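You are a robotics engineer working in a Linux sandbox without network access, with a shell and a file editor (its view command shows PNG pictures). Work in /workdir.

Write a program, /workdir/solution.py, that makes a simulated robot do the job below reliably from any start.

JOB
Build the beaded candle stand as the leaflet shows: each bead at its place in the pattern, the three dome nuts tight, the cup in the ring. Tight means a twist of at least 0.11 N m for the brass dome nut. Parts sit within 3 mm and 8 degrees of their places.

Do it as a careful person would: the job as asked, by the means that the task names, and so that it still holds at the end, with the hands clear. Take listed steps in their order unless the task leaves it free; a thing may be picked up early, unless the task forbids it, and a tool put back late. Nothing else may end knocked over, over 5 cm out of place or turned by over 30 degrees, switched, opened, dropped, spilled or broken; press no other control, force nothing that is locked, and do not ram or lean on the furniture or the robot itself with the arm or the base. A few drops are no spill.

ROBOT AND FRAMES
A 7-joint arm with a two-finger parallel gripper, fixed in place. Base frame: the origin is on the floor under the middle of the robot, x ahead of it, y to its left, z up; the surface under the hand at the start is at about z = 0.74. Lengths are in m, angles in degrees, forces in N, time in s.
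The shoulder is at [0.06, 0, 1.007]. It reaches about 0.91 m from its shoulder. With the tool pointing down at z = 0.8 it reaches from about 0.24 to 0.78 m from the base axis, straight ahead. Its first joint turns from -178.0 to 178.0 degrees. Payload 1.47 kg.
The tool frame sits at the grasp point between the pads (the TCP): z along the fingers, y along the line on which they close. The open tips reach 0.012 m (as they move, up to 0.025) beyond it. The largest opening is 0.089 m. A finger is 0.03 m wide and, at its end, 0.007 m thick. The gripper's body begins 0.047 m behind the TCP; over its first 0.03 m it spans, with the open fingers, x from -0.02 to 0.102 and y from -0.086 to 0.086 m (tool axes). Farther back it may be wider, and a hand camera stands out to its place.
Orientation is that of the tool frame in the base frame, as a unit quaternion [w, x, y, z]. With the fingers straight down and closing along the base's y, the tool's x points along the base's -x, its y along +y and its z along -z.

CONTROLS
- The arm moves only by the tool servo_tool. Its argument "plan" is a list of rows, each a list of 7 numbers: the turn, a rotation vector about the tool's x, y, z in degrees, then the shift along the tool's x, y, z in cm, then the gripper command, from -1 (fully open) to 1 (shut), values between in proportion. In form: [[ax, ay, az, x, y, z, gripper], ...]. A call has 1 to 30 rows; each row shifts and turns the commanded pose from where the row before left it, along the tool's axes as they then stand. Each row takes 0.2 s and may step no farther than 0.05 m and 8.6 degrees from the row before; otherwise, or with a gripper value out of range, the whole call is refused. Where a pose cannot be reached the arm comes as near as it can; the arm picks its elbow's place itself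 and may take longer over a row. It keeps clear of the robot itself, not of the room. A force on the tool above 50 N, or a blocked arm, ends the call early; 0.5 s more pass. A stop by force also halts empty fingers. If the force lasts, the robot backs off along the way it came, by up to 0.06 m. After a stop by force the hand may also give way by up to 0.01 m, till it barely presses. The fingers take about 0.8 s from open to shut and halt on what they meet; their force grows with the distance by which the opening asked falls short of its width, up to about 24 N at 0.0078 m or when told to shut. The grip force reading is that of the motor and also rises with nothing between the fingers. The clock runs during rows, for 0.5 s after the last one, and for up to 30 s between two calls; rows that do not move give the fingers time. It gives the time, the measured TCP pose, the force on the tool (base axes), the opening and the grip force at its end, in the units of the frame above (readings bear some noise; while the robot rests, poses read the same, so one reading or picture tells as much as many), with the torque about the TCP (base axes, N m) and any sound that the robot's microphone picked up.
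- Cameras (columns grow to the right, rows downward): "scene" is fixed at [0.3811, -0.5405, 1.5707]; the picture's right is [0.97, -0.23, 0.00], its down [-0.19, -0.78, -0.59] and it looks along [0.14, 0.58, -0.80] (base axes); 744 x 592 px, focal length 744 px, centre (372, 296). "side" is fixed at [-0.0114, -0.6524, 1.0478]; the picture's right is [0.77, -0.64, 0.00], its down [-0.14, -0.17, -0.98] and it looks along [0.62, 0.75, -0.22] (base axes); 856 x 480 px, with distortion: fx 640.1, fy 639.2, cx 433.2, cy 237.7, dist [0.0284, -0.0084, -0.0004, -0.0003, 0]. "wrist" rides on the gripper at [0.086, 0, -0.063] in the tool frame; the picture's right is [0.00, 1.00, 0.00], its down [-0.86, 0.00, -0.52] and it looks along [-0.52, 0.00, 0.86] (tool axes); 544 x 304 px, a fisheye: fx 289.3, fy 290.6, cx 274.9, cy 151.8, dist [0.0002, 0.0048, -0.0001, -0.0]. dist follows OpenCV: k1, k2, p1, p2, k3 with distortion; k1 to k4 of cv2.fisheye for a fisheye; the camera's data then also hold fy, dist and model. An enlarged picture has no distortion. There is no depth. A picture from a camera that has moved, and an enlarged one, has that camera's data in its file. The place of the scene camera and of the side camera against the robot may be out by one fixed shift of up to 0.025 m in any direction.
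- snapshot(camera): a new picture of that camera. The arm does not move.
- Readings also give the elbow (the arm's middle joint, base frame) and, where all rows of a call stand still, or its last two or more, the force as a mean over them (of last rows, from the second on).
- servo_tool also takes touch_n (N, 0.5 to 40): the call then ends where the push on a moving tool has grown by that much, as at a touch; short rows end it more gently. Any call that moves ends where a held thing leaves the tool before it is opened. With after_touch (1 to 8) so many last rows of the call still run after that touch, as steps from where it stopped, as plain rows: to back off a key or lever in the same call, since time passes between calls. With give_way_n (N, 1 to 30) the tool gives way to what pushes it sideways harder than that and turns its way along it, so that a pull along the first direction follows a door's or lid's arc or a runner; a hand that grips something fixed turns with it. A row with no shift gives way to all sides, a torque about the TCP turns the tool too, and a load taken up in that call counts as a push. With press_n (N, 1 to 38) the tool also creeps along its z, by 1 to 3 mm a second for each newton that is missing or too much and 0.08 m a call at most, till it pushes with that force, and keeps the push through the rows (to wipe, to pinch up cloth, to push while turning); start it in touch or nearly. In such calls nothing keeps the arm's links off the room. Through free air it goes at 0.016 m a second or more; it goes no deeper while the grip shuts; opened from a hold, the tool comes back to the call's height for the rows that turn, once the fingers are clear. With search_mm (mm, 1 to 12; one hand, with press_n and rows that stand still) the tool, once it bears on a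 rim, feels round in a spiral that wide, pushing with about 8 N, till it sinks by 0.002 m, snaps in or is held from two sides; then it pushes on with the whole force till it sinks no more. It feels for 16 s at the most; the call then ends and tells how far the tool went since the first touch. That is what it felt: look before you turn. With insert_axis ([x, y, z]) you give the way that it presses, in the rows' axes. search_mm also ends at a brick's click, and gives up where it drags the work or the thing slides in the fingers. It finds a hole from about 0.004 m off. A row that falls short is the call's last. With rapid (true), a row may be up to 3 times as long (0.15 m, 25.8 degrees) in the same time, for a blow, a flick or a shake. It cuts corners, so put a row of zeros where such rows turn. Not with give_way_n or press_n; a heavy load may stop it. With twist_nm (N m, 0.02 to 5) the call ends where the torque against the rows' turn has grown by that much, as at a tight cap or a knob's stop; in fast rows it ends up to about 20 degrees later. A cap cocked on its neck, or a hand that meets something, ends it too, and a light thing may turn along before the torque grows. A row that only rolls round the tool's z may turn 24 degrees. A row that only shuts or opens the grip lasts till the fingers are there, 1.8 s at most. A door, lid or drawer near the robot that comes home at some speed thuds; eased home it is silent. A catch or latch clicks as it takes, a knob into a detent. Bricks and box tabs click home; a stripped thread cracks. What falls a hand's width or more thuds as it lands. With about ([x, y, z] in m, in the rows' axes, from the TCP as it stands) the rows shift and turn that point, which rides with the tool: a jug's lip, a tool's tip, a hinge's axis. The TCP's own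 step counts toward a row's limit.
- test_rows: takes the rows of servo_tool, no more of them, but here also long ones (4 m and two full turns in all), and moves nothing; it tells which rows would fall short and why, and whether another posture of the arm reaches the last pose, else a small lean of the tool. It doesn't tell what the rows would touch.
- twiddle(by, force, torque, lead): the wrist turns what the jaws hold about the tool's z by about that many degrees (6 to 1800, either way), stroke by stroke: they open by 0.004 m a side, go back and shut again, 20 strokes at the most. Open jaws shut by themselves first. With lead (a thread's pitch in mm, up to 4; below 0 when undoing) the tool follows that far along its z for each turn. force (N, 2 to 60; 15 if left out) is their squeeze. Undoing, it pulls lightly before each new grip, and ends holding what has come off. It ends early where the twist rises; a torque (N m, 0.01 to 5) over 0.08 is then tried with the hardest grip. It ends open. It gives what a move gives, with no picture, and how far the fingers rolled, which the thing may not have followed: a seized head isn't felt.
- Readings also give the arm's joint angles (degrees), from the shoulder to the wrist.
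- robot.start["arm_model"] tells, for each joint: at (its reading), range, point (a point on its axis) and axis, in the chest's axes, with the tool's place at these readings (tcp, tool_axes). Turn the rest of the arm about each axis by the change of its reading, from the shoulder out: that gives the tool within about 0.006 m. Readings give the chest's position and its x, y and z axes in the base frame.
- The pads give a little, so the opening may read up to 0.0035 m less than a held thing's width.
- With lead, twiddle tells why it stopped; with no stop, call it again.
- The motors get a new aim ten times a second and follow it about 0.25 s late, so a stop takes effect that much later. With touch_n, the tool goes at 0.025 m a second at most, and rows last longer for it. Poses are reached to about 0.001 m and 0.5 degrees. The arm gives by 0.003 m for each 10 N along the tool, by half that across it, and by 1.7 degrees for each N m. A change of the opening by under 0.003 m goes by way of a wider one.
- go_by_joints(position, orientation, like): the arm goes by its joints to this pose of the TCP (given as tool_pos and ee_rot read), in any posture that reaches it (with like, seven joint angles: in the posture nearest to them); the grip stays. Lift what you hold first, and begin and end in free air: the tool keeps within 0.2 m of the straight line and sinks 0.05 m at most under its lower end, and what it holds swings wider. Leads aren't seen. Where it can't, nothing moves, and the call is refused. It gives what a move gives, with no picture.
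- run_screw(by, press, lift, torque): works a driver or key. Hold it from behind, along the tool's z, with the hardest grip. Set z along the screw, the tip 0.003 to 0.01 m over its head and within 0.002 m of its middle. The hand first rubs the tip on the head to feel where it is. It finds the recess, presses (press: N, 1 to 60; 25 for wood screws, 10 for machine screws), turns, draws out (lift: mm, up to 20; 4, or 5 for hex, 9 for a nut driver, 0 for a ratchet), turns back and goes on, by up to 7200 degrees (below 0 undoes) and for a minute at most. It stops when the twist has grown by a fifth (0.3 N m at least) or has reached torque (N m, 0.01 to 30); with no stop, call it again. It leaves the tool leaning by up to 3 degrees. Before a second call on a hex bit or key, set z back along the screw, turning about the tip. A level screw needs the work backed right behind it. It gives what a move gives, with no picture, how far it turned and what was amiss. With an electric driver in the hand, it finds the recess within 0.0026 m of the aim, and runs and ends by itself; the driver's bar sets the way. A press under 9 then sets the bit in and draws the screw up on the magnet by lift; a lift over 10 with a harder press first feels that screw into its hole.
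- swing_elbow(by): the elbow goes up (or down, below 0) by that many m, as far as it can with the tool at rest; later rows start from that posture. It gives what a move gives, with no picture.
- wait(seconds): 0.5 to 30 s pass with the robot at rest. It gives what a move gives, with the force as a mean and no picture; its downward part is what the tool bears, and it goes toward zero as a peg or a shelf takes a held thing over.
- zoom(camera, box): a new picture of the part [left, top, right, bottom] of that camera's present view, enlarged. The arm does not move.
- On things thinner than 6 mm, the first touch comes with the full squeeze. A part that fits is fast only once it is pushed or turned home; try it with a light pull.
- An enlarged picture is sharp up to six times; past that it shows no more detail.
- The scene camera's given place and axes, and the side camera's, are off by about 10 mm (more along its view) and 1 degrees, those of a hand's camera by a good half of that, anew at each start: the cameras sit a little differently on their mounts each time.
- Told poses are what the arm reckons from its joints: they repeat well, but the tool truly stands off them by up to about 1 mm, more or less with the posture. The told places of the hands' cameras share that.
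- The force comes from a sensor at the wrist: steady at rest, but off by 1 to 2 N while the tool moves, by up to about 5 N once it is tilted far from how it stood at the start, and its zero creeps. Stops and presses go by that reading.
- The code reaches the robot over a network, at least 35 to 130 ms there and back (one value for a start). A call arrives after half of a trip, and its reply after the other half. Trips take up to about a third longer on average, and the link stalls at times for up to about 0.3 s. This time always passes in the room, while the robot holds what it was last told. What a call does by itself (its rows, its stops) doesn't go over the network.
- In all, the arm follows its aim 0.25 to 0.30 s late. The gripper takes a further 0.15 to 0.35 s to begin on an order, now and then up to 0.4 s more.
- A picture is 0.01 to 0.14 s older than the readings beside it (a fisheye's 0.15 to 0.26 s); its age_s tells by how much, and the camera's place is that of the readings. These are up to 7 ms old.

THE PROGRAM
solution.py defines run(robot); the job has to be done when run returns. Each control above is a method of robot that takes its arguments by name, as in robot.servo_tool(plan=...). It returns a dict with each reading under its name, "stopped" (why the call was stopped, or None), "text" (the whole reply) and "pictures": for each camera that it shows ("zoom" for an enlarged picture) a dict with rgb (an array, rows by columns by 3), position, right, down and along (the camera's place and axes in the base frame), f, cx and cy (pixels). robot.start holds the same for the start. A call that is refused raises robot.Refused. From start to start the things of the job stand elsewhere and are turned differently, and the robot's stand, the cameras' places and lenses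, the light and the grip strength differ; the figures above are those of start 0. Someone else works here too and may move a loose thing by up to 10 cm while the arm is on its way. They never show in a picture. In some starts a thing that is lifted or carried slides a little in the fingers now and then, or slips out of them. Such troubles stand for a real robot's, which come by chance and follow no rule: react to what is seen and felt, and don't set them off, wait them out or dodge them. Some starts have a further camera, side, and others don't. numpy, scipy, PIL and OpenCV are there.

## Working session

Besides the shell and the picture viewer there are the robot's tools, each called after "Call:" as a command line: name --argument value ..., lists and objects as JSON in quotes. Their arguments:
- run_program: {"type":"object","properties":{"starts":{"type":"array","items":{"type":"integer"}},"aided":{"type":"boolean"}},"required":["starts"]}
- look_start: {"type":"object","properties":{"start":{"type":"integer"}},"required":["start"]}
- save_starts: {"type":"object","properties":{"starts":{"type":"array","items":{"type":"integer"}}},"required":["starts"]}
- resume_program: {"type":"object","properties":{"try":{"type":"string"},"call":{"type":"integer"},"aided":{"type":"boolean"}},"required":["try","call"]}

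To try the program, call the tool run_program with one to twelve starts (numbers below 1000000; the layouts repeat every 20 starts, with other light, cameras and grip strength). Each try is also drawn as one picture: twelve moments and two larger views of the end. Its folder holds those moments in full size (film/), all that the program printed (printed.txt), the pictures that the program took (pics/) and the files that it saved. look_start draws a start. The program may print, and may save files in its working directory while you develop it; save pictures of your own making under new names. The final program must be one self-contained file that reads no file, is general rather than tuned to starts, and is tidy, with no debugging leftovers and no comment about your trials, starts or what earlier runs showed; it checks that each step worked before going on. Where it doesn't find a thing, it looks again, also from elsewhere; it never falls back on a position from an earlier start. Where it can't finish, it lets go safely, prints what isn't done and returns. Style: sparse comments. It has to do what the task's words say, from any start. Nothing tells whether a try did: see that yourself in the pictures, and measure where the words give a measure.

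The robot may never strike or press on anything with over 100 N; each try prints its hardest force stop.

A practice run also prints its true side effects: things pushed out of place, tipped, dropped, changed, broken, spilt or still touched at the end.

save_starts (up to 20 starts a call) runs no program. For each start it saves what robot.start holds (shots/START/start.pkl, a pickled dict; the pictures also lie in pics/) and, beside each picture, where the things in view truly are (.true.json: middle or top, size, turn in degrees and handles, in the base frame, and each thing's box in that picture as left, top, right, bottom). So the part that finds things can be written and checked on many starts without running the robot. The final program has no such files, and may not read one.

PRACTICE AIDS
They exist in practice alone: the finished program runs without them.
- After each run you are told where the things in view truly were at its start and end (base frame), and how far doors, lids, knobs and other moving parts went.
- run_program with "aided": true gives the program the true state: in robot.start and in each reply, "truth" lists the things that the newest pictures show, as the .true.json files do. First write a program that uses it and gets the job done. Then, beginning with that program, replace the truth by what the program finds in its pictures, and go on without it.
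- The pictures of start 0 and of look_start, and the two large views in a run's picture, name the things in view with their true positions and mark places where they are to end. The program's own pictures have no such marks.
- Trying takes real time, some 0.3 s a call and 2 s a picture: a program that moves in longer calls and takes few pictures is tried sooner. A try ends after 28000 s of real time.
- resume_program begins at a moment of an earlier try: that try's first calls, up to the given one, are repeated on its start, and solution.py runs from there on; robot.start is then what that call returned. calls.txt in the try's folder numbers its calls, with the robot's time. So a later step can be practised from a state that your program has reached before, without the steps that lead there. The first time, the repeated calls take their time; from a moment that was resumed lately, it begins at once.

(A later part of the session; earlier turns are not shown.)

```bash
cd /workdir && cat src/e_job.py
```

```text
# ---------------------------------------------------------------- the job

SURVEY_Z = TABLE_Z + 0.35
SURVEYS = ((0.55, (0, 0.235)), (0.45, (-0.1, 0.13, 0.36)), (0.62, (-0.05, 0.18, 0.4)))
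HOME = Aim(np.array([0.55, 0.0, TRAVEL_Z + 0.06]), 0)
LOOK_HEIGHT = 55 * MM
HOVER = 17 * MM
PALM = 41 * MM
TOUCH_N = 4.0
PLAY = 2.5 * MM
ROD_NAMES = ("front right", "front left", "back")
BEAD_HEIGHT = 18 * MM
RING_SEAT = BASE_HEIGHT + len(PATTERN) * BEAD_HEIGHT
RING_TOP = RING_SEAT + 2 * KINDS["ring"].half
RING_PLACE = (RING_SEAT + KINDS["ring"].half) * UP
CUP_PLACE = (RING_TOP - CUP_FOOT + KINDS["cup"].half) * UP
PITCH, TIGHT = 0.8, 0.16
SEARCH = 0.9 * MM * np.array([[1, 0, 0], [-1, 0, 0], [0, 1, 0], [0, -1, 0], [0, 0, 0]])


class Job:
    def __init__(self, robot):
        self.robot = robot
        self.arm = Arm(robot)
        self.eye = Eye(robot, self.arm)
        self.table = Table()
        self.kind = self.held = None
        self.retrying = False

    # ---- looking

    def overviews(self, round_=0):
        x, stops = SURVEYS[round_]
        for side in (1, -1) if self.arm.aim.phi > 0 else (-1, 1):
            for y in stops:
                self.arm.travel(drawn_in(Aim(np.array([x, -y * side, SURVEY_Z]), 90 * side)))
                yield self.eye.wide()

    def balance_colours(self, view):
        view.adjust(self.eye.mount, np.ones(3))
        chart = Map(view)
        gain = TABLE_COLOUR / np.median(chart.rgb[chart.valid & (Map.GRID[..., 0] < 0.48)], 0)
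        self.eye.gain = gain / gain[1]
        view.adjust(self.eye.mount, self.eye.gain)

    def first_sight_of_stand(self):
        for view in self.overviews():
            self.balance_colours(view)
            for kind, p in Map(view).things():
                if kind == "base":
                    close = self.eye.look(p + 0.04 * UP, 0.12)
                    pose = find_bare_stand(close, at_height(p, TABLE_Z))
                    if pose:
                        return close, pose
        raise Failure("the base is not in sight")

    def calibrate(self):
        """Finds the stand and, by looking at it from all round, how the hand camera sits."""
        self.arm.reset_posture(Aim(np.array([0.5, 0.0, SURVEY_Z]), 90))
        self.eye.mount = self.eye.told
        sights = [self.first_sight_of_stand()]
        middle = sights[0][1].p
        for phi, side in ((130, 0.03), (45, -0.03), (-45, 0.03), (-130, -0.03)):
            self.arm.travel(aim_point([0, side, 0], at_height(middle, TRAVEL_Z), phi))
            view = self.eye.wide()
            pose = find_bare_stand(view, middle)
            if pose:
                sights.append((view, pose))
        if len(sights) < 4:
            raise Failure("the rods could not be made out")
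        mount, stand, error = solve_mount(*zip(*sights), self.eye.told)
        if error > 1.5 * MM:
            raise Failure("the views of the stand disagree")
        self.eye.mount, self.table.stand = mount, stand

    def locate_stand(self):
        """Measures again where the stand is, for it slides at a light push."""
        table, phi = self.table, 90 if self.arm.aim.phi > 0 else -90
        for phi, from_afar in ((phi, False), (phi, True), (-phi, True)):
            pose = table.stand
            if from_afar:
                self.arm.travel(drawn_in(aim_point([-0.1, 0, 0], at_height(pose.p, SURVEY_Z), phi)))
                pose = find_stand(self.eye.wide(), table.fitted, pose, 0.12) or pose
            self.arm.travel(aim_point([-0.02, 0, 0], at_height(pose.p, TRAVEL_Z + 0.02), phi))
            pose = find_stand(self.eye.wide(), table.fitted, pose, 12 * MM)
            if pose:
                table.stand = pose
                return
        raise Failure("the stand could not be made out")

    def seen_at(self, kind, place, play=PLAY):
        """The pose of a part that is at a place of the stand, within some play in height, or None."""
        phi_now = self.arm.aim.phi
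        sides = sorted(headings(self.table.stand.p, 60, phi_now), key=lambda a: abs(a - phi_now))
        for count, phi in enumerate(sides[:4]):
            if count == 1:
                self.locate_stand()
            due = self.table.stand @ Pose(place, np.eye(3))
            z = max(TRAVEL_Z, due.p[2] + 1.6 * KINDS[kind].radius)
            self.arm.travel(aim_point([-0.02, 0, 0], at_height(due.p, z), phi))
            pose = find_fitted(self.eye.look(due.p, 1.3 * KINDS[kind].radius + 0.015), kind, due)
            if pose and flat(pose.p - due.p) < 3 * MM and abs(pose.p[2] - due.p[2]) < play:
                return pose
        return None

    def identify(self, view, kind, near):
        """The kind and pose of a part that rests near a place, or None."""
        lift = 10 * MM if kind == "ring" else 0
        near = view.along_ray(near, self.table.floor(near) + KINDS[kind].half + lift)
        if kind == "ring":
            pose = find_ring(view, near)
            return pose and (kind, pose)
        for name in {"yellow": ("yellow", "nut"), "nut": ("nut", "yellow")}.get(kind, (kind,)):
            pose = find_part(view, name, near, 1.1 * KINDS[name].radius)
            if pose:
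                rest = view.along_ray(pose.p, self.table.floor(pose.p) + lowest_point(name, pose.R))
                if np.linalg.norm(rest - pose.p) < 0.07 * np.linalg.norm(rest - view.camera.p):
                    return name, Pose(rest, pose.R)
        return None

    def scan(self, chart, zoom):
        """Notes the loose parts on a map that are not known yet."""
        view = close = chart.view
        for kind, p in chart.things():
            known = [self.table.stand(t.p) for t in self.table.fitted] + [t.p for t in self.table.loose]
            if (kind == "base" or p[0] > self.table.bounds()[1][0] + 0.04
                    or any(flat(view.along_ray(p, q[2]) - q) < 12 * MM for q in known)):
                continue
            margin = KINDS[kind].radius + 12 * MM
            if zoom and (close is view or not close.contains(close.project(p), margin * close.scale(p))):
                close = self.eye.look(p, margin + 0.04)
            part = self.identify(close, kind, p)
            if part:
                self.table.note(part[0], part[1].p)

    def survey(self, round_=0):
        self.arm.rise()
        self.arm.opening = WIDEST_GAP
        self.table.loose = []
        if not self.table.trays:
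            self.table.trays = find_trays([Map(view) for view in self.overviews()])
        for view in self.overviews(round_):
            self.scan(Map(view), zoom=True)

    def choose(self, kind):
        """The place of the handiest part of a kind; looks round again if none is known."""
        for round_ in range(len(SURVEYS) + 1):
            places = [t.p for t in self.table.loose if t.kind == kind]
            if places:
                return min(places, key=lambda p: flat(p - SHOULDER) + 3 * self.table.remoteness(p))
            if round_ < len(SURVEYS):
                self.survey(round_)
        raise Failure(f"no {kind} part is in sight")

    # ---- taking parts

    def plan_grasp(self, kind, part):
        phi = self.arm.aim.phi
        grasp = self.table.ring_grasp(part, phi) if kind == "ring" else self.table.grasp(kind, part, phi)
        if not grasp:
            raise Failure(f"there is no room to take the {kind} part")
        return grasp

    def look_closely(self, kind, place):
        """Goes over a part and gives its pose, or None if it is no longer there."""
        grasp = self.plan_grasp(kind, Pose(place, np.eye(3)))
        self.arm.rise()
        self.arm.opening = max(grasp.width + 2 * JAW_SLACK, 0.05)
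        self.arm.travel(self.over(grasp.aim, kind))
        view = self.eye.look(place, KINDS[kind].radius + 0.04)
        part = self.identify(view, kind, place)
        self.table.forget(place)
        if part:
            self.table.note(part[0], part[1].p)
        self.scan(Map(view), zoom=False)
        return part[1] if part and part[0] == kind else None

    @staticmethod
    def over(aim, kind):
        return aim.shifted((2 if kind == "ring" else 1) * LOOK_HEIGHT * UP)

    def pick(self, kind):
        """One try at lifting a part; tells whether the hand has it."""
        part = self.look_closely(kind, self.choose(kind))
        if not part:
            return False
        aim, width = self.plan_grasp(kind, part)
        arm, above = self.arm, self.over(aim, kind)
        arm.opening = width + 2 * JAW_SLACK
        if abs(aim.phi - arm.aim.phi) + abs(aim.tilt - arm.aim.tilt) > 20:
            arm.travel(above)
        else:
            arm.go(above, rest=1)
        if arm.move(aim, rest=1, touch_n=TOUCH_N):
            self.kind, self.held = kind, arm.pose.inverse() @ part
            arm.grip(0)
            if -4.5 * MM < arm.gap - width < 1.5 * MM:
                self.table.forget(part.p)
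                if kind != "ring":
                    self.held.p[1] = 0
                arm.go(above, step=20 * MM)
                return True
            self.release()
        self.table.forget(part.p)
        arm.go(above, step=20 * MM)
        return False

    def holding(self):
        return self.kind is not None and self.arm.gap > 6 * MM

    def well_held(self):
        """Whether the part is upright in the hand, and a nut also on the wrist's axis."""
        return lean(-self.held.R) < UPRIGHT and (self.kind != "nut" or abs(self.held.p[0]) < 2 * MM)

    def check_hold(self):
        if not self.holding():
            raise Failure("the part slipped out of the fingers")

    def carry(self, aim):
        self.arm.travel(aim)
        self.check_hold()

    def insert(self, aim, depth, enough):
        """From over an aim, feels the way down by a depth, and to the sides where it meets a rim."""
        arm = self.arm
        arm.go(aim.shifted(4 * MM * UP), step=4 * MM, rest=1)
        for offset in SEARCH:
            for force in (TOUCH_N, 1.5 * TOUCH_N):
                goal = arm.aim._replace(p=at_height(arm.aim.p, aim.p[2] - depth))
                arm.move(goal, step=min(4 * MM, depth / 5), touch_n=force)
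                self.check_hold()
                reached = aim.p[2] - arm.pose.p[2]
                if reached > min(depth - 2 * MM, 2 * enough):
                    break
            if reached > enough:
                return
            arm.move(aim.shifted(aim.pose.R @ offset + max(2 * MM - reached, 0) * UP), step=MM, rest=1)
        raise Failure(f"the {self.kind} part did not go in")

    def release(self):
        self.arm.grip(min(self.arm.gap + 2 * JAW_SLACK + MM, WIDEST_GAP))
        self.kind = self.held = None

    def put_down(self):
        """Sets what the hand holds on a free spot of the table."""
        aim = self.table.put_down(self.kind, self.held, self.arm.aim, self.arm.gap)
        if not aim:
            raise Failure("there is no free spot on the table")
        self.carry(aim.shifted(25 * MM * UP))
        self.arm.move(aim, step=3 * MM, touch_n=TOUCH_N)
        self.table.note(self.kind, (self.arm.pose @ self.held).p)
        self.release()
        self.arm.go(self.arm.aim.shifted(30 * MM * UP), step=10 * MM)

    def fetch(self, kind):
        """Gets a part upright into the upright hand, by way of the table where need be."""
        for _ in range(8):
            if self.pick(kind):
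                if self.arm.aim.tilt == 0 and self.well_held():
                    return
                self.put_down()
        raise Failure(f"the {kind} part could not be taken")

    # ---- building

    def on_rod(self, rod, height):
        return self.table.stand(RODS[rod] + height * UP)

    def rod_headings(self, rod):
        """Headings from which no other rod is behind this one, the clearest background first."""
        tip = self.on_rod(rod, ROD_TOP)

        def clutter(phi):
            behind = tip - turn("z", phi) @ [0.11, 0, 0]
            room = [flat(t.p - behind) - KINDS[t.kind].radius for t in self.table.loose]
            return abs(phi) / 6000 - min(room + [0.05])

        return sorted(headings(tip, 60, heading(self.table.stand.R[:, 0])), key=clutter)

    def gauge(self, view):
        """Measures how the held part sits in the fingers. Tells whether it was made out."""
        gap = self.arm.gap if self.kind == "ring" else 2 * KINDS[self.kind].radius
        held = find_held(view, self.kind, self.held, gap)
        if held:
            self.held = held
            if not self.well_held():
                raise Failure("the part has shifted in the fingers")
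        return bool(held)

    def underside_to(self, target, phi):
        tilt = righting_tilt(self.kind, self.held.R[:, 2])[0]
        underside = self.held(-KINDS[self.kind].half * UP)
        return aim_point(underside, target, phi, tilt if abs(tilt) > 3 else 0)

    def line_up(self, rod, covered):
        """Brings the held part over a rod. Gives the aim at which it is level with the tip."""
        for phi in self.rod_headings(rod)[:3]:
            tip = self.on_rod(rod, ROD_TOP)
            self.carry(self.underside_to(tip + HOVER * UP, phi))
            view = self.eye.look(tip + 12 * MM * UP, 30 * MM)
            tip = find_tip(view, tip, ROD_TOP - covered)
            if self.gauge(view) and tip is not None:
                return self.underside_to(tip, phi)
        raise Failure("the part and the rod's tip could not be made out")

    def thread_bead(self, kind, rod, covered):
        self.fetch(kind)
        aim = self.line_up(rod, covered)
        self.insert(aim, min(ROD_TOP - covered - MM, self.held.p[2] + BEAD_HEIGHT / 2 + PALM), 7 * MM)
        self.release()

    def ring_over_rods(self, height):
        ring = self.arm.aim.pose @ self.held
        swing = wrap(heading(self.table.stand.R[:, 0]) - heading(ring.R[:, 0]), 120)
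        return self.underside_to(self.table.stand(height * UP), self.arm.aim.phi + swing)

    def set_ring(self):
        self.locate_stand()
        self.fetch("ring")
        self.carry(self.ring_over_rods(ROD_TOP + HOVER))
        if not self.gauge(self.eye.look((self.arm.pose @ self.held).p, 0.1)):
            raise Failure("the ring could not be made out in the hand")
        self.insert(self.ring_over_rods(ROD_TOP), ROD_TOP - RING_SEAT - MM, 7 * MM)
        self.release()

    def set_cup(self):
        self.locate_stand()
        ring = self.seen_at("ring", RING_PLACE)
        if not ring:
            raise Failure("the ring could not be made out")
        bore = at_height(ring.p, TABLE_Z + RING_TOP)
        self.fetch("cup")
        for phi in sorted(headings(bore, 60, heading(self.table.stand.R[:, 1])), key=abs)[:3]:
            self.carry(self.underside_to(bore + 30 * MM * UP, phi))
            if self.gauge(self.eye.look((self.arm.pose @ self.held).p, 0.05)):
                self.insert(self.underside_to(bore, phi), CUP_FOOT + MM, CUP_FOOT - 3 * MM)
                self.release()
                return
        raise Failure("the cup could not be made out in the hand")

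    def fit(self, kind, place, mount):
        """Mounts a part, unless a try that broke off has left it there, and sees that it sits."""
        play = 2 * PLAY if kind in BEADS else PLAY
        if not (self.retrying and self.seen_at(kind, place, play)):
            mount()
            if not self.seen_at(kind, place, play):
                raise Failure("the part is not at its place")
        self.table.fitted.append(Thing(kind, place))

    def twiddle(self, **options):
        reply = self.robot.twiddle(**options)
        self.arm.sync(reply)
        self.arm.opening = self.arm.gap
        self.kind = self.held = None
        return reply

    def fit_nut(self, rod):
        place = RODS[rod] + (RING_TOP + KINDS["nut"].half) * UP
        self.locate_stand()
        nut = self.retrying and self.seen_at("nut", place + PLAY * UP, 2 * PLAY)
        if nut:
            self.arm.opening = 2 * (KINDS["nut"].radius + JAW_SLACK)
            local = (finger_reach(2 * KINDS["nut"].radius) - KINDS["nut"].depth + MM) * UP
            aim = aim_point(local, nut.p, self.rod_headings(rod)[0])
            self.arm.travel(aim.shifted(25 * MM * UP))
            self.arm.go(aim, touch_n=TOUCH_N)
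        else:
            self.fetch("nut")
            self.insert(self.line_up(rod, RING_TOP), 4 * MM, 2 * MM)
        for _ in range(4):
            stopped = self.twiddle(by=1080, lead=PITCH, torque=TIGHT)["stopped"]
            if stopped:
                break
        if "torque asked for" not in (stopped or ""):
            raise Failure(f"the nut did not get tight ({stopped})")
        if not self.seen_at("nut", place):
            raise Failure("the nut is not down on the ring")
        self.table.fitted.append(Thing("nut", place))

    def steps(self):
        yield "finding the stand", self.calibrate
        yield "finding the parts", self.survey
        for level, colours in enumerate(PATTERN):
            covered = BASE_HEIGHT + level * BEAD_HEIGHT
            for rod, colour in enumerate(colours):
                place = RODS[rod] + (covered + BEAD_HEIGHT / 2) * UP
                yield (f"{colour} bead on the {ROD_NAMES[rod]} rod",
                       partial(self.fit, colour, place, partial(self.thread_bead, colour, rod, covered)))
        yield "ring", partial(self.fit, "ring", RING_PLACE, self.set_ring)
        for rod, name in enumerate(ROD_NAMES):
            yield f"dome nut on the {name} rod", partial(self.fit_nut, rod)
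        yield "cup", partial(self.fit, "cup", CUP_PLACE, self.set_cup)

    def recover(self):
        """Gets the hand empty and over everything."""
        arm = self.arm
        if self.holding() and arm.aim.p[2] < TRAVEL_Z - 2 * MM:
            if not arm.move(raised(arm.aim), touch_n=1.5 * TOUCH_N):
                self.release()
        arm.rise()
        if self.holding():
            self.put_down()
        elif self.kind:
            self.table.loose = []
        self.kind = self.held = None
        if arm.twisted():
            arm.reset_posture(HOME)

    def attempt(self, name, step):
        for count in range(5):
            self.retrying = count > 0
            try:
                self.recover()
                step()
                return True
            except (Failure, self.robot.Refused) as trouble:
                print(f"{name}: {trouble}")
        return False

    def withdraw(self):
        self.arm.go(raised(self.arm.aim, SURVEY_Z))


def run(robot):
    job = Job(robot)
    steps = list(job.steps())
    while steps and job.attempt(*steps[0]):
        steps.pop(0)
    job.attempt("withdrawing", job.withdraw)
    print("Not done: " + "; ".join(name for name, _ in steps) if steps else "The stand is built.")
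```

```bash
cd /workdir && cat src/b_vision.py
```

```text
# ---------------------------------------------------------------- pictures

TABLE_COLOUR = np.array([180.0, 170.0, 135.0])


def ramp(x, zero, one):
    return np.clip((x - zero) / (one - zero), 0, 1)


def chroma(rgb):
    log = np.log(rgb + 6)
    return log[..., 0] - log[..., 1], log[..., 2] - log[..., 1]


def likeness(rgb, colour):
    """From 0 to 1, how well white-balanced pixels match a colour."""
    a, b = chroma(rgb)
    if colour == "red":
        return ramp(a + 1.2 * np.minimum(b, 0), 0.1, 0.5)
    if colour == "blue":
        return ramp(b, 0.05, 0.35)
    if colour == "green":
        return ramp(np.maximum(a, b), -0.08, -0.25)
    if colour == "gold":
        return ramp(b, -0.42, -0.72) * ramp(a, -0.15, -0.03)
    if colour == "brown":
        return (ramp(a, 0.09, 0.16) * ramp(a + 0.65 * b, -0.04, 0.0)
                * ramp(a + 1.2 * b, 0.18, 0.08))
    if colour == "grey":
        return ramp(b - a, -0.2, -0.13) * ramp(b - a, 0.2, 0.1)
    return ramp(np.hypot(a - 0.03, b + 0.14), 0.2, 0.12)


def contrast(inside, outside, colour):
    """From 0 to 1, how much two colours look like the sides of such a piece's edge."""
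    if colour == "hole":
        return ramp(np.log((outside.max(-1) + 6) / (inside.max(-1) + 6)), 0.05, 0.45)
    if colour in ("edge", "white"):
        return ramp(np.abs(np.log((outside + 15) / (inside + 15))).max(-1), 0.02, 0.12)
    return ramp(likeness(inside, colour) - likeness(outside, colour), 0.0, 0.7)


class View:
    """A picture of the hand camera, without distortion."""

    def __init__(self, picture, hand, mount, gain):
        self.raw = cv2.GaussianBlur(picture["rgb"].astype(np.float32), (0, 0), 0.9)
        self.f = picture["f"]
        self.centre = np.array([picture["cx"], picture["cy"]]) - 0.5
        self.size = np.array(self.raw.shape[1::-1])
        self.hand = hand
        self.adjust(mount, gain)

    def adjust(self, mount, gain):
        self.camera = self.hand @ mount
        self.rgb = self.raw * np.float32(gain)

    def project(self, points):
        c = (np.asarray(points) - self.camera.p) @ self.camera.R
        return self.centre + self.f * c[..., :2] / np.maximum(c[..., 2:], 1e-3)

    def scale(self, point):
        return self.f / ((point - self.camera.p) @ self.camera.R[:, 2])

    def contains(self, uv, margin=2):
        return ((uv > margin) & (uv < self.size - 1 - margin)).all(-1)

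    def above_fingers(self, points):
        d = (points - self.camera.p) @ self.hand.R
        tip = self.hand.inverse()(self.camera.p) - [19 * MM, 0, 26 * MM]
        return d[..., 0] / d[..., 2] > tip[0] / tip[2]

    def along_ray(self, point, z):
        d = point - self.camera.p
        return self.camera.p + d * (z - self.camera.p[2]) / d[2]

    def sample(self, uv, image=None):
        uv = np.asarray(uv, np.float32)
        grid = uv.reshape(len(uv), -1, 2)
        image = self.rgb if image is None else image
        out = cv2.remap(image, grid, None, cv2.INTER_LINEAR, borderMode=cv2.BORDER_REPLICATE)
        return out.reshape(uv.shape[:-1] + (3,))


# ---------------------------------------------------------------- fitting shapes to edges

Fit = namedtuple("Fit", "pose support score")


def outlines(view, pieces, pose, keep=None):
    """For each visible piece: its index, points on its outline and the outward normals."""
    for index, piece in enumerate(pieces):
        world = pose(piece.points)
        if piece.face and piece.face * pose.R[:, 2] @ unit(view.camera.p - world[0]) < 0.25:
            continue
        uv = view.project(world)
        hull = cv2.convexHull(uv.astype(np.float32), returnPoints=False)[:, 0]
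        hull = np.r_[hull, hull[0]]
        sides = np.diff(uv[hull], axis=0)
        run = np.r_[0, np.cumsum(np.linalg.norm(sides, axis=1))]
        count = 36 if piece.colour == "hole" else 100
        s = (np.arange(count) + 0.5) / count * run[-1]
        k = np.searchsorted(run, s) - 1
        w = ((s - run[k]) / (run[k + 1] - run[k]))[:, None]
        points = piece.points[hull[k]] * (1 - w) + piece.points[hull[k + 1]] * w
        normals = unit(sides[k][:, ::-1] * [1, -1])
        seen = view.contains(view.project(pose(points)), 5)
        if keep is not None:
            seen &= keep(pose(points))
        if seen.any():
            yield index, points[seen], normals[seen]


def find_edges(view, uv, normals, colour, reach):
    """The likeliest edge within reach pixels along each normal, and its weight."""
    side = 3
    t = np.arange(-np.ceil(reach) - side, np.ceil(reach) + side + 1)
    rgb = view.sample(uv[:, None] + t[:, None] * normals[:, None])
    weight = contrast(rgb[:, :-2 * side], rgb[:, 2 * side:], colour)
    slope = np.linalg.norm(rgb[:, side + 1:1 - side] - rgb[:, side - 1:-side - 1], axis=2)
    t = t[side:-side]
    rank = np.sqrt(slope) * (weight + 0.02) * np.exp(-0.5 * (t / reach) ** 2)
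    rows, k = np.arange(len(uv)), np.clip(rank.argmax(1), 1, len(t) - 2)
    a, b, c = slope[rows, k - 1], slope[rows, k], slope[rows, k + 1]
    offset = t[k] + np.clip(0.5 * (a - c) / np.minimum(a - 2 * b + c, -1e-6), -1, 1)
    return uv + offset[:, None] * normals, weight[rows, k]


def slide_to_match(view, pieces, pose, reach, keep=None):
    """Shifts the shape across the line of sight, by up to reach, to where it matches best."""
    scale = view.scale(pose.p)
    step = max(2.0, reach * scale / 16)
    image = cv2.GaussianBlur(view.rgb, (0, 0), step / 2)
    ticks = np.arange(-16, 17) * step
    ticks = ticks[np.abs(ticks) <= reach * scale + 1]
    shifts = np.stack(np.meshgrid(ticks, ticks), -1).reshape(-1, 2)
    total = -0.05 * (flat(shifts) / (reach * scale)) ** 2
    for index, points, normals in outlines(view, pieces, pose, keep):
        uv = view.project(pose(points))[::2] + shifts[:, None]
        across = 1.5 * step * normals[::2]
        colour = pieces[index].colour
        match = contrast(view.sample(uv - across, image), view.sample(uv + across, image), colour)
        total = total + match.mean(1)
    return pose.shifted(view.camera.R[:, :2] @ shifts[total.argmax()] / scale)


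def fit_shape(view, pieces, pose, spread, reach, axes=np.eye(3), keep=None, slack=1.5):
    """Refines a pose. spread: how far it may be off, in mm along and degrees about the axes."""
    sigma = np.r_[np.array(spread[:3]) * MM, np.radians(spread[3:])]

    def posed(x):
        x = x * sigma
        return Pose(pose.p + axes @ x[:3], rotation(axes @ x[3:]) @ pose.R)

    x = np.zeros(6)
    for span in np.geomspace(max(4.0, reach * view.scale(pose.p)), 2 * slack, 5):
        found = []
        for index, points, normals in outlines(view, pieces, posed(x), keep):
            uv = view.project(posed(x)(points))
            edges = find_edges(view, uv, normals, pieces[index].colour, span)
            found.append((np.full(len(uv), index), points, normals, *edges))
        if not found:
            return Fit(pose, np.zeros(len(pieces)), 0.0)
        owner, points, normals, edges, weight = map(np.concatenate, zip(*found))

        def misfit(x):
            return ((view.project(posed(x)(points)) - edges) * normals).sum(1)

        r = misfit(x)
        J = np.stack([(misfit(x + d) - r) / 0.01 for d in 0.01 * np.eye(6)], 1)
        for _ in range(4):
            w = weight / (1 + (r / (0.3 * span)) ** 2)
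            x = x - np.linalg.solve(J.T * w @ J + np.eye(6), J.T @ (w * r) + x)
            r = misfit(x)
    good = ramp(weight, 0.1, 0.5) * np.exp(-0.5 * (r / slack) ** 2)
    support = [good[owner == i].mean() if (owner == i).any() else 0.0 for i in range(len(pieces))]
    return Fit(posed(x), np.array(support), (good - 0.4).sum() / 100)


def gold_kind(rgb):
    """Yellow paint is purer than brass."""
    a, b = chroma(rgb)
    deep = b <= np.percentile(b, 35)
    return "yellow" if np.median(a[deep] / -b[deep]) < 0.21 else "nut"


def looks_like(view, kind, pose):
    k = KINDS[kind]
    disc = np.concatenate([circle(k.radius * share) for share in (0.55, 0.65, 0.75)])
    uv = view.project(pose.p + disc @ (pose.R if kind == "ring" else view.camera.R).T)
    uv = uv[view.contains(uv)]
    if len(uv) < 50:
        return False
    rgb = view.sample(uv)
    if likeness(rgb, k.colour).mean() < (0.8 if kind == "white" else 0.4):
        return False
    return kind not in ("yellow", "nut") or gold_kind(rgb) == kind


def fit_part(view, kind, pose, spread, reach, axes=np.eye(3), keep=None):
    """Finds a part near a pose and fits it."""
    pieces = KINDS[kind].pieces
    while reach > 3 * MM:
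        pose = slide_to_match(view, pieces, pose, reach, keep)
        reach /= 3
    spins = (0, 10, 20) if kind == "white" else (0,)
    slack = max(1.5, 0.3 * MM * view.scale(pose.p)) if kind == "nut" else 1.5
    fits = [fit_shape(view, pieces, Pose(pose.p, pose.R @ turn("z", spin)), spread,
                      0.15 * KINDS[kind].radius, axes, keep, slack) for spin in spins]
    return max(fits, key=lambda fit: fit.score)


def convincing(view, kind, fit):
    return fit.support[0] > 0.45 and looks_like(view, kind, fit.pose)


def likely_bores(view, middle):
    """Attitudes of a bead: those that put its bore on a dark spot, and those that hide it."""
    toward = unit(view.camera.p - middle)
    across = unit(np.cross(toward, view.camera.R[:, 1]))
    facing = np.array([across, np.cross(toward, across), toward]).T
    angles = [(a, tilt) for tilt in range(3, 76, 8) for a in range(0, 360, 8)]
    turns = facing @ Rotation.from_euler("ZY", angles, degrees=True).as_matrix()

    def brightness(radius):
        points = middle + circle(radius, 8.5 * MM, 12) @ turns.transpose(0, 2, 1)
        return np.log(view.sample(view.project(points)).max(-1) + 6)

    darkness = np.minimum(brightness(5 * MM) - brightness(1.8 * MM), 0.5).mean(1)
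    hidden = [facing @ turn("z", a) @ turn("y", 85) for a in range(0, 180, 20)]
    return list(turns[np.argsort(-darkness)[:2]]) + hidden


def find_part(view, kind, near, reach=15 * MM):
    """The pose of a loose bead, nut or cup, upright or not, or None."""
    best = fit_part(view, kind, Pose(near, np.eye(3)), (10, 10, 10, 0.3, 0.3, 20), reach)
    sure = best.support[0] > 0.8 if kind not in BEADS else best.support[1] > 0.6
    if kind != "cup" and not (sure and convincing(view, kind, best)):
        if kind in BEADS:
            attitudes = likely_bores(view, best.pose.p)
        else:
            attitudes = [turn("z", a) @ turn("y", tilt)
                         for tilt in (90, 135) for a in range(0, 360, 30)]
        fits = [fit_part(view, kind, Pose(best.pose.p, R), (10, 10, 10, 15, 15, 15), 4 * MM)
                for R in attitudes]
        fallen = max(fits, key=lambda fit: fit.score)
        if fallen.score > best.score + 0.08:
            best = fallen
    return right_way_up(kind, best.pose) if convincing(view, kind, best) else None


def right_way_up(kind, pose):
    """A bead is alike at both ends."""
    return Pose(pose.p, pose.R @ turn("x", 180)) if kind in BEADS and pose.R[2, 2] < 0 else pose


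def find_ring(view, near):
    pieces = KINDS["ring"].pieces
    pose = slide_to_match(view, pieces[:1], Pose(near, np.eye(3)), 25 * MM)
    pose = fit_shape(view, pieces[:2], pose, (10, 10, 10, 0.5, 0.5, 0.01), 5 * MM).pose
    brightness = view.sample(view.project(pose(circle(ROD_CIRCLE, 4 * MM, 360)))).sum(1)
    folded = np.tile(np.log(brightness + 10).reshape(3, 120).sum(0), 3)
    angle = np.convolve(folded, np.ones(5), "same")[120:240].argmin()
    pose = Pose(pose.p, pose.R @ turn("z", wrap(angle, 120)))
    fit = fit_shape(view, pieces, pose, (5, 5, 5, 2, 2, 3), 2 * MM)
    return fit.pose if fit.support[0] > 0.4 and np.median(fit.support[2:]) > 0.5 else None


def clear_of_fingers(view, gap):
    """A test of which points the fingers neither hide nor touch in the picture."""
    to_hand = view.hand.inverse()
    eye = to_hand(view.camera.p)

    def keep(points):
        points = to_hand(points)
        x, y, z = (points + np.linspace(0, 0.8, 60)[:, None, None] * (eye - points)).T
        out = np.abs(y) - gap / 2
        hidden = ((np.abs(x) < 18 * MM) & (out > -0.3 * MM) & (out < 16 * MM)
                  & (z < finger_reach(gap) + 2 * MM))
        return ~hidden.any(1)

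    return keep


def find_held(view, kind, held, gap):
    """The pose in the hand of the part between the fingers, or None."""
    spread = {"ring": (5, 2, 3, 3, 3, 3), "cup": (5, 1, 2, 0.5, 3, 1),
              "nut": (5, 1, 0.01, 0.01, 0.01, 0.01)}.get(kind, (5, 2, 2, 3, 6, 20))
    before = view.hand @ held
    fit = fit_part(view, kind, before, spread, 8 * MM, view.hand.R, clear_of_fingers(view, gap))
    pose = fit.pose
    if kind == "nut":
        # Its sides mirror the dark fingers, so its size tells nothing of its distance.
        pose = Pose(view.along_ray(pose.p, before.p[2]), pose.R)
    return view.hand.inverse() @ pose if convincing(view, kind, fit) else None


def find_fitted(view, kind, due):
    """The pose of a part that should be on the stand, or None."""
    def keep(points):
        return (points[:, 2] > due.p[2]) | (kind != "cup")

    fit = fit_part(view, kind, due, (1, 1, 3, 0.3, 0.3, 20), 4 * MM, keep=keep)
    return fit.pose if convincing(view, kind, fit) else None


def find_tip(view, near, free):
    """The tip of a rod that is bare over the given length, or None."""
    length = min(free, 30 * MM)
    pieces = [rod_piece(length)]

    def keep(points):
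        return points[:, 2] > points[:, 2].max() - 0.9 * length

    pose = Pose(near, np.eye(3))
    for reach in (6 * MM, 2 * MM):
        pose = slide_to_match(view, pieces, pose, reach, keep)
    pose = Pose(view.along_ray(pose.p, near[2]), pose.R)
    fit = fit_shape(view, pieces, pose, (5, 5, 0.01, 0.5, 0.5, 0.01), 2.5 * MM, keep=keep)
    return fit.pose.p if fit.support[0] > 0.5 else None


def stand_pieces(fitted=()):
    """The base, the rods' bare ends, and the parts on them that the ring does not hide."""
    pieces = [BASE]
    for rod in RODS:
        covered = max([BASE_HEIGHT] + [p[2] + KINDS[kind].half for kind, p in fitted
                                       if kind == "ring" or flat(p - rod) < MM])
        if covered < ROD_TOP:
            pieces.append(rod_piece(ROD_TOP - covered, rod + ROD_TOP * UP))
    for kind, p in reversed(fitted):
        body = KINDS[kind].pieces[0]
        pieces.append(body._replace(points=body.points + p))
        if kind == "ring":
            break
    return pieces


def find_stand(view, fitted, pose, reach):
    """The pose of the partly built stand, if it is within reach of the given one, or None."""
    while reach > 3 * MM:
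        pose = Pose(view.along_ray(slide_to_match(view, [BASE], pose, reach).p, TABLE_Z), pose.R)
        reach /= 3
    pieces = stand_pieces(fitted)
    fits = [fit_shape(view, pieces, Pose(pose.p, pose.R @ turn("z", angle)),
                      (5, 5, 0.01, 0.01, 0.01, 3), 3 * MM) for angle in range(-40, 41, 5)]
    best = max(fits, key=lambda fit: fit.score)
    return best.pose if best.support[0] > 0.2 and np.sort(best.support)[-3] > 0.4 else None


def find_bare_stand(view, near):
    """The stand's full pose as a camera sees it whose mount is still unknown, or None."""
    pose = slide_to_match(view, [BASE], Pose(near, np.eye(3)), 35 * MM)
    pose = fit_shape(view, [BASE], pose, (15, 15, 15, 0.05, 0.05, 0.01), 8 * MM).pose
    gold = cv2.GaussianBlur(likeness(view.rgb, "gold"), (0, 0), 5)
    gold = np.dstack([gold] * 3)
    rods = RODS[:, None] + np.linspace(BASE_HEIGHT, ROD_TOP, 20)[:, None] * UP
    turned = [Pose(pose.p, pose.R @ turn("z", a)) for a in range(-60, 60, 2)]
    pose = max(turned, key=lambda q: np.sqrt(view.sample(view.project(q(rods)), gold)).sum())
    for reach in (10 * MM, 4 * MM):
        fit = fit_shape(view, stand_pieces(), pose, (10, 10, 10, 2, 2, 4), reach)
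        pose = fit.pose
    return pose if fit.support[0] > 0.4 and np.median(fit.support[1:]) > 0.55 else None


def solve_mount(views, poses, told):
    """The camera's true mount and the stand's place, from views of it all round."""
    marks = np.r_[RODS + BASE_HEIGHT * UP, RODS + ROD_TOP * UP]
    seen = [view.camera.inverse()(pose(marks)) for view, pose in zip(views, poses)]

    def unpack(x):
        return (Pose(told.p + x[:3], told.R @ rotation(x[3:6])),
                Pose(at_height(x[6:8], TABLE_Z), rotation(x[8] * UP)))

    def misfit(x):
        mount, stand = unpack(x)
        errors = [(view.hand @ mount)(c) - stand(marks) for view, c in zip(views, seen)]
        return np.r_[np.ravel(errors), 0.02 * x[:3], 0.02 * x[3:6]] / MM

    guess = np.r_[np.zeros(6), poses[0].p[:2], np.radians(heading(poses[0].R[:, 0]))]
    result = least_squares(misfit, guess, x_scale=MM)
    return *unpack(result.x), np.sqrt(np.mean(result.fun ** 2)) * MM


# ---------------------------------------------------------------- maps from above

Thing = namedtuple("Thing", "kind p")


def disc(diameter):
    return cv2.getStructuringElement(cv2.MORPH_ELLIPSE, (diameter, diameter))


def spots(score, valid, inner, outer, threshold):
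    """Middles of the patches that fill a disc of the inner diameter but not the outer one."""
    def mean(kernel):
        total, seen = (cv2.filter2D(np.float32(a), -1, kernel / kernel.sum(), borderType=cv2.BORDER_CONSTANT)
                       for a in (score * valid, valid))
        return total / np.maximum(seen, 0.5)

    core = np.pad(disc(inner), (outer + 10 - inner) // 2)
    band = disc(outer + 10) - np.pad(disc(outer), 5)
    response = cv2.GaussianBlur(mean(core) - mean(band), (0, 0), 2.5)
    peaks = (response > threshold) & (response == cv2.dilate(response, np.ones((inner, inner))))
    return np.argwhere(peaks)


def patches(mask):
    mask = cv2.morphologyEx(mask.astype(np.uint8), cv2.MORPH_OPEN, disc(3))
    return cv2.findContours(mask, cv2.RETR_EXTERNAL, cv2.CHAIN_APPROX_NONE)[0]


class Map:
    """A view laid flat at the height of the parts, a pixel to the millimetre."""
    CORNER = np.array([0.18, -0.70, RIM_Z])
    GRID = CORNER + np.moveaxis(np.mgrid[:720, :1400, :1][..., 0], 0, -1) * MM

    def __init__(self, view):
        self.view = view
        uv = view.project(self.GRID)
        self.valid = view.contains(uv) & view.above_fingers(self.GRID)
        self.rgb = view.sample(uv)

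    def covers(self, p, radius):
        rim = at_height(p, RIM_Z) + circle(radius, n=8)
        return (self.view.contains(self.view.project(rim)) & self.view.above_fingers(rim)).all()

    def things(self):
        if not self.valid.any():
            return []
        left, top, width, height = cv2.boundingRect(self.valid.astype(np.uint8))
        window = np.s_[top:top + height, left:left + width]
        rgb, valid, grid = self.rgb[window], self.valid[window], self.GRID[window]
        other_kits = [cv2.convexHull(patch) for patch in patches(likeness(rgb, "blue") * valid > 0.05)
                      if cv2.contourArea(patch) > 4000]
        found = []

        def filled(score, size=15):
            return cv2.morphologyEx(np.float32(score * valid), cv2.MORPH_CLOSE, disc(size))

        def add(kind, score, *shape):
            for i, j in spots(score, valid, *shape).tolist():
                taken = any(flat(t.p - grid[i, j]) < (36 if t.kind == "cup" else 15) * MM
                            for t in found if t.kind not in ("base", "ring"))
                foreign = any(cv2.pointPolygonTest(kit, (j, i), False) > 0 for kit in other_kits)
                if self.covers(grid[i, j], 13 * MM) and not taken and not foreign:
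                    name = kind or gold_kind(rgb[max(i - 8, 0):i + 9, max(j - 8, 0):j + 9])
                    found.append(Thing(name, grid[i, j]))

        gold = likeness(rgb, "gold")
        add("base", filled(likeness(rgb, "grey")), 141, 171, 0.7)
        add("ring", filled(likeness(rgb, "brown")), 125, 145, 0.6)
        add("cup", filled(gold, 31), 47, 71, 0.7)
        add(None, filled(gold), 17, 31, 0.55)
        for colour in ("red", "blue", "green", "brown"):
            add(colour, filled(likeness(rgb, colour)), 17, 31, 0.55)
        blue = cv2.morphologyEx(np.log(rgb[..., 2] + 6), cv2.MORPH_CLOSE, disc(11))
        bright = ramp(cv2.morphologyEx(blue, cv2.MORPH_TOPHAT, disc(29)), 0.08, 0.28)
        add("white", bright * filled(likeness(rgb, "white"), 3), 15, 29, 0.55)
        return found


def find_trays(maps):
    """The felt floors of the trays, each as (pose, half sizes)."""
    felt = sum(likeness(m.rgb, "grey") * m.valid for m in maps)
    felt = felt / np.maximum(sum(m.valid.astype(int) for m in maps), 1)
    trays = []
    for patch in patches(felt > 0.5):
        cells = np.ascontiguousarray(patch[:, 0, ::-1])
        middle, size, angle = cv2.minAreaRect(cells)
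        if min(size) < 120 or cv2.contourArea(cv2.convexHull(cells)) < 0.88 * size[0] * size[1]:
            continue
        R = turn("z", wrap(angle, 90))
        local = (cells - middle) @ R[:2, :2]
        low, high = (np.array([np.median(c[np.abs(c - end(c)) < 6]) for c in local.T])
                     for end in (np.min, np.max))
        centre = Map.CORNER + np.r_[middle + R[:2, :2] @ (low + high) / 2, 0] * MM
        trays.append((Pose(centre, R), ((high - low) / 2 + 1) * MM))
    return trays
```

```bash
cd /workdir && cat src/z_dev.py build.sh rl.py off.py tr.sh ed.py; cat t34.py t35.py; ls; ls runs 2>/dev/null | tail -20
```

```text
# ---- DEV HOOKS
import pickle, traceback, sys
np.set_printoptions(suppress=True, linewidth=200, precision=4)
RESUME = None
STOP = 99
AFTER = None
_LOG = []
_trace = open('trace.txt', 'w')
_print = print
def T(*a):
    _print(*a, file=_trace); _trace.flush()
def print(*a):
    T('##', *a)
    if not str(a[0]).startswith('  '): _print(*a)

class Proxy:
    def __init__(s, r, n=0):
        s._r = r; s.n = n; s.start = r.start; s.Refused = r.Refused; s.truth = None
    def __getattr__(s, name):
        f = getattr(s._r, name)
        def call(**kw):
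            s.n += 1
            out = f(**kw)
            if out.get('truth'): s.truth = out['truth']
            if name in ('zoom', 'snapshot'): return out
            w, x, y, z = out['ee_rot']; R = Rotation.from_quat([x, y, z, w]).as_matrix()
            T(s.n, name, len(kw.get('plan', [])), {k: v for k, v in kw.items() if k != 'plan'} or '', 't', out['clock'], out['tool_pos'], 'phi %.1f tilt %.1f' % (heading(R[:, 0]), -np.degrees(np.arcsin(R[2, 0]))),
              'F', out['ft_force'], 'M', out['ft_torque'], 'gap', out['finger_gap'], out['finger_force'], 'j3,7', out['joint angles'][2], out['joint angles'][6], out['stopped'] or '',
              {k: v for k, v in out.items() if k not in ('stopped', 'clock', 'tool_pos', 'ee_rot', 'ft_force', 'ft_torque', 'finger_gap', 'finger_force', 'joint angles', 'elbow', 'chest position', 'chest axes', 'text', 'pictures', 'truth') and not k.startswith('joints allow')} or '')
            if 'sound' in out['text'] or 'heard' in out['text']: T('   TEXT', out['text'][-200:])
            return out
        return call

def _plain(x):
    if isinstance(x, Pose): return ('Pose', x.p.copy(), x.R.copy())
    if isinstance(x, View): return ('View', x.n, _plain(x.hand), _plain(x.hand.inverse() @ x.camera), x.gain_)
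    if isinstance(x, (list, tuple)): return [_plain(y) for y in x]
    return None if callable(x) else x
def _show(x):
    if isinstance(x, Pose): return f'{x.p} lean {lean(x.R):.1f} to {heading(x.R[:,2]):.0f} yaw {heading(x.R[:,0]):.1f}'
    if isinstance(x, View): return f'pic{x.n}'
    if isinstance(x, (list, tuple)): return '(' + ', '.join(_show(y) for y in x) + ')'
    return '' if callable(x) else str(x)
_last = [None]
_fs = fit_shape
def fit_shape(*a, **k):
    _last[0] = _fs(*a, **k); return _last[0]
_fp = fit_part
def fit_part(*a, **k):
    _last[0] = _fp(*a, **k)
    if sys._getframe(1).f_code.co_name == 'sits': T('   sits', _show(a[:3]), '->', _show(_last[0])); _LOG.append(('sits', _plain(a), _plain(_last[0])))
    return _last[0]
def _spy(name):
    f = globals()[name]
    def g(*a, **k):
        out = f(*a, **k)
        T('  ', name, _show(a[:3]) if name not in ('solve_mount', 'find_stand') else '', '->', _show(out), _last[0].support.round(2)); _LOG.append((name, _plain(a), _plain(out)))
        return out
    globals()[name] = g
for _n in [n for n in list(globals()) if n.startswith('find_') and n not in ('find_edges', 'find_trays')] + ['solve_mount']: _spy(_n)
_adj = View.adjust
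def _adjust(s, mount, gain): s.gain_ = np.array(gain); _adj(s, mount, gain)
View.adjust = _adjust
_z = Eye.zoom
def _zoom(s, *a):
    v = _z(s, *a); v.n = s.robot.n; _LOG.append(('view', [_plain(v)], s.robot.truth)); return v
Eye.zoom = _zoom

def _unplain(x):
    if isinstance(x, tuple) and x[0] == 'Pose': return Pose(x[1], x[2])
    return [_unplain(y) for y in x] if isinstance(x, list) else x

_att = Job.attempt
_CK = {}
def _attempt(s, name, step):
    i = [n for n, _ in s.steps()].index(name) if name in [n for n, _ in s.steps()] else 98
    if RESUME and i < RESUME[1]: return True
    if RESUME and i == RESUME[1]:
        c = pickle.load(open(f'/workdir/runs/{RESUME[0]}/ck.pkl', 'rb'))[i]
        for k, v in c['table'].items(): setattr(s.table, k, _unplain(v))
        s.table.loose = [Thing(*t) for t in s.table.loose]; s.table.fitted = [Thing(*t) for t in s.table.fitted]
        s.eye.told, s.eye.mount, s.eye.gain = _unplain(c['eye']); s.arm.opening = c['opening']
    _CK[i] = dict(call=s.robot.n, table={k: _plain(v) for k, v in vars(s.table).items()}, eye=_plain([s.eye.told, s.eye.mount, s.eye.gain]), opening=s.arm.opening)
    pickle.dump(_CK, open('ck.pkl', 'wb'))
    if STOP <= i < 98: return True
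    T('== step', i, name, 'call', s.robot.n)
    ok = _att(s, name, step)
    if i == 1: T('loose', sorted((t.kind, t.p.round(3).tolist()) for t in s.table.loose), _show(s.table.trays))
    return ok
Job.attempt = _attempt
_init = Job.__init__
_JOB = []
def _jinit(s, robot): _init(s, robot); _JOB.append(s)
Job.__init__ = _jinit

_run = run
def run(robot):
    n = pickle.load(open(f'/workdir/runs/{RESUME[0]}/ck.pkl', 'rb'))[RESUME[1]]['call'] if RESUME else 0
    px = Proxy(robot, n)
    try:
        _run(px)
        s = _JOB[0]
        _CK[len(list(s.steps()))] = dict(call=s.robot.n, table={k: _plain(v) for k, v in vars(s.table).items()}, eye=_plain([s.eye.told, s.eye.mount, s.eye.gain]), opening=s.arm.opening)
        pickle.dump(_CK, open('ck.pkl', 'wb'))
        if AFTER: AFTER(s)
    except Exception:
        print(traceback.format_exc()[-1500:])
    finally:
        pickle.dump(_LOG, open('log.pkl', 'wb')); _trace.close()
#!/bin/bash
# ./build.sh final | ./build.sh dev ['extra python']
cd /workdir
cat src/[a-e]_*.py > solution.py
if [ "$1" = dev ]; then cat src/z_dev.py >> solution.py; echo "$2" >> solution.py; fi
python3 -m py_compile solution.py && wc -l solution.py
# run-log helper
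from off import *
def unp(x):
    if isinstance(x,tuple) and x[0]=='Pose': return Pose(x[1],x[2])
    return [unp(y) for y in x] if isinstance(x,list) else x
class Run:
    def __init__(s,name):
        s.d=glob.glob(f'/workdir/runs/{name}*')[0] if not glob.glob(f'/workdir/runs/{name}') else f'/workdir/runs/{name}'; s.L=pickle.load(open(s.d+'/log.pkl','rb'))
        F=sorted(glob.glob(s.d+'/pics/*_zoom.png'),key=lambda f:int(f.split('/')[-1].split('_')[0]))
        V=[l for l in s.L if l[0]=='view']; F=F[-len(V):]
        if len(F)!=len(V): print('pic count mismatch',len(F),len(V))
        s.f={l[1][0][1]:f for l,f in zip(V,F)}; s.v={l[1][0][1]:l[1][0] for l in V}; s.truth={l[1][0][1]:l[2] for l in V}
    def view(s,x):
        if isinstance(x,int): x=s.v[x]
        f=s.f[x[1]]; j=json.load(open(f[:-3]+'json')); j['rgb']=cv2.imread(f)[:,:,::-1]
        v=View(j,unp(x[2]),unp(x[3]),x[4]); v.n=x[1]; return v
    def calls(s,name,kind=None):
        for l in s.L:
            if l[0]==name and (kind is None or l[1][1] in kind): yield [s.view(l[1][0])]+unp(l[1][1:]),unp(l[2])
def label(im,t):
    cv2.putText(im,str(t),(5,30),0,1,(0,0,0),5); cv2.putText(im,str(t),(5,30),0,1,(255,255,255),2); return im
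import pickle,json,time,glob,mont
for f in sorted(glob.glob('/workdir/src/[a-e]_*.py')): exec(compile(open(f).read(),f,'exec'))
np.set_printoptions(suppress=True,linewidth=170,legacy='1.25')
M0=Rotation.from_matrix(np.array([[0,1,0],[-0.855,0,-0.5186],[-0.5186,0,0.855]]).T).as_matrix()
TOLD=Pose(np.array([0.0863,0,-0.064]),M0)
FIX10=Pose(TOLD.p+M0@[-0.00166,-0.00252,0.00926]+[0,0,0.001],M0@rotation([-0.01646,0.00039,-0.00299]))
def mk(p,r,mount=TOLD,gain=np.ones(3)):
    R=Rotation.from_matrix(np.array([p['right'],p['down'],p['along']]).T).as_matrix()
    return View(p,Pose(np.array(r['tool_pos']),R@M0.T),mount,gain)
def truth(s):
    T={}
    for c in ['scene','side','wrist']:
        for t in json.load(open(f'shots/{s%20}/pics/000_{c}.true.json'))['things']: T[(t['name'],tuple(t['centre']))]=t
    return [({'wooden':'ring'}.get(t['name'].split()[0],t['name'].split()[0]),np.array(t['centre'])) for t in T.values()]
def draw(v,pieces,pose,im=None,keep=None):
    im=v.rgb.clip(0,255).astype(np.uint8)[:,:,::-1].copy() if im is None else im
    if pose is not None:
        for i,P,n in outlines(v,pieces,pose,keep):
            for u in v.project(pose(P)): cv2.circle(im,(int(round(u[0])),int(round(u[1]))),1,(255,0,255),-1)
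    return im
#!/bin/bash
# tr.sh run pattern before after
sed "s/servo_tool//; s/ M \[[^]]*\]//; s/{'mean force[^}]*}//; s/j3,7/j/; s/{'touch_n': \([0-9.]*\)}/T\1/" runs/$1/trace.txt | grep -B${3:-8} -A${4:-0} -m${5:-9} -E "$2" | cut -c1-${W:-190}
def sub(f,*pairs):
    import glob
    p=glob.glob(f'/workdir/src/{f}_*.py')[0]; s=open(p).read()
    for a,b in zip(pairs[::2],pairs[1::2]):
        if isinstance(a,tuple):
            i=s.index(a[0]); j=s.index(a[1],i) if a[1] else len(s); s=s[:i]+b+s[j:]
        else:
            assert s.count(a)==1,(s.count(a),a); s=s.replace(a,b)
    open(p,'w').write(s)
from rl import *
r=Run('012_start31'); ims=[]
for a,o in list(r.calls('find_held',['nut','cup'])):
    ims.append(label(draw(a[0],KINDS[a[1]].pieces,a[0].hand@o),a[0].n))
for a,o in list(r.calls('find_fitted',['nut','cup']))[2:6]:
    ims.append(label(draw(a[0],KINDS[a[1]].pieces,o),a[0].n))
for a,o in list(r.calls('find_part',['nut','cup']))[-4:]:
    ims.append(label(draw(a[0],KINDS[a[1]].pieces,o),a[0].n))
mont.mont(ims,'tmp/m.png',4,0.9)
from rl import *
r=Run('012_start31')
v1=r.view(509); v2=r.view(516); best=[]
V=[(v1,np.array([.5816,-.2469,.748]))]
for s in (21,22,31,38):
    for a,o in list(Run(f'012_start{s}').calls('find_part',['cup']))[:1]:
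        if o: V.append((a[0],at_height(a[0].along_ray(o.p,.765),.748)))
for R in (26.1,26.3):
 for T in (31.5,32,32.5,33,33.5,34):
  for fr in (23,23.5,24):
    P=[Piece(lathe([(fr,0),(R,T-22.2),(R,T)],72),'gold'),Piece(lathe([(R,T)],72),'edge',1)]
    F=[fit_shape(v,P,Pose(p,np.eye(3)),(2,2,.01,.01,.01,1),2.5*MM) for v,p in V]
    p=v2.hand([0,0,.0418]); f2=fit_shape(v2,P,Pose(p,np.eye(3)),(2,2,.01,.01,.01,1),2.5*MM,keep=clear_of_fingers(v2,.0525))
    best.append((round(sum(f.score for f in F)+2*f2.score,3),R,T,fr,F[0].pose.p.round(4),((f2.pose.p-p)/MM).round(2),np.mean([f.support for f in F],0).round(2),f2.support.round(2)))
for b in sorted(best,key=lambda b:-b[0])[:8]: print(b)
__pycache__
build.sh
e1.py
e2.py
ed.py
lib0.py
lib1.py
mont.py
off.py
pics
rl.py
runs
shots
solution.py
src
start0
t1.py
t10.py
t11.py
t12.py
t13.py
t14.py
t15.py
t16.py
t17.py
t18.py
t19.py
t2.py
t20.py
t21.py
t22.py
t23.py
t3.py
t30.py
t31.py
t32.py
t33.py
t34.py
t35.py
t36.py
t37.py
t38.py
t39.py
t4.py
t40.py
t5.py
t6.py
t7.py
t8.py
t9.py
tmp
tr.sh
tune.py
vis0.py
007_start8
007_start9
008_start0
009_start0
009_start10
010_start10
011_start10
012_start21
012_start22
012_start31
012_start38
013_start21
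014_start23
014_start24
014_start25
014_start26
014_start27
014_start28
014_start29
014_start30
```

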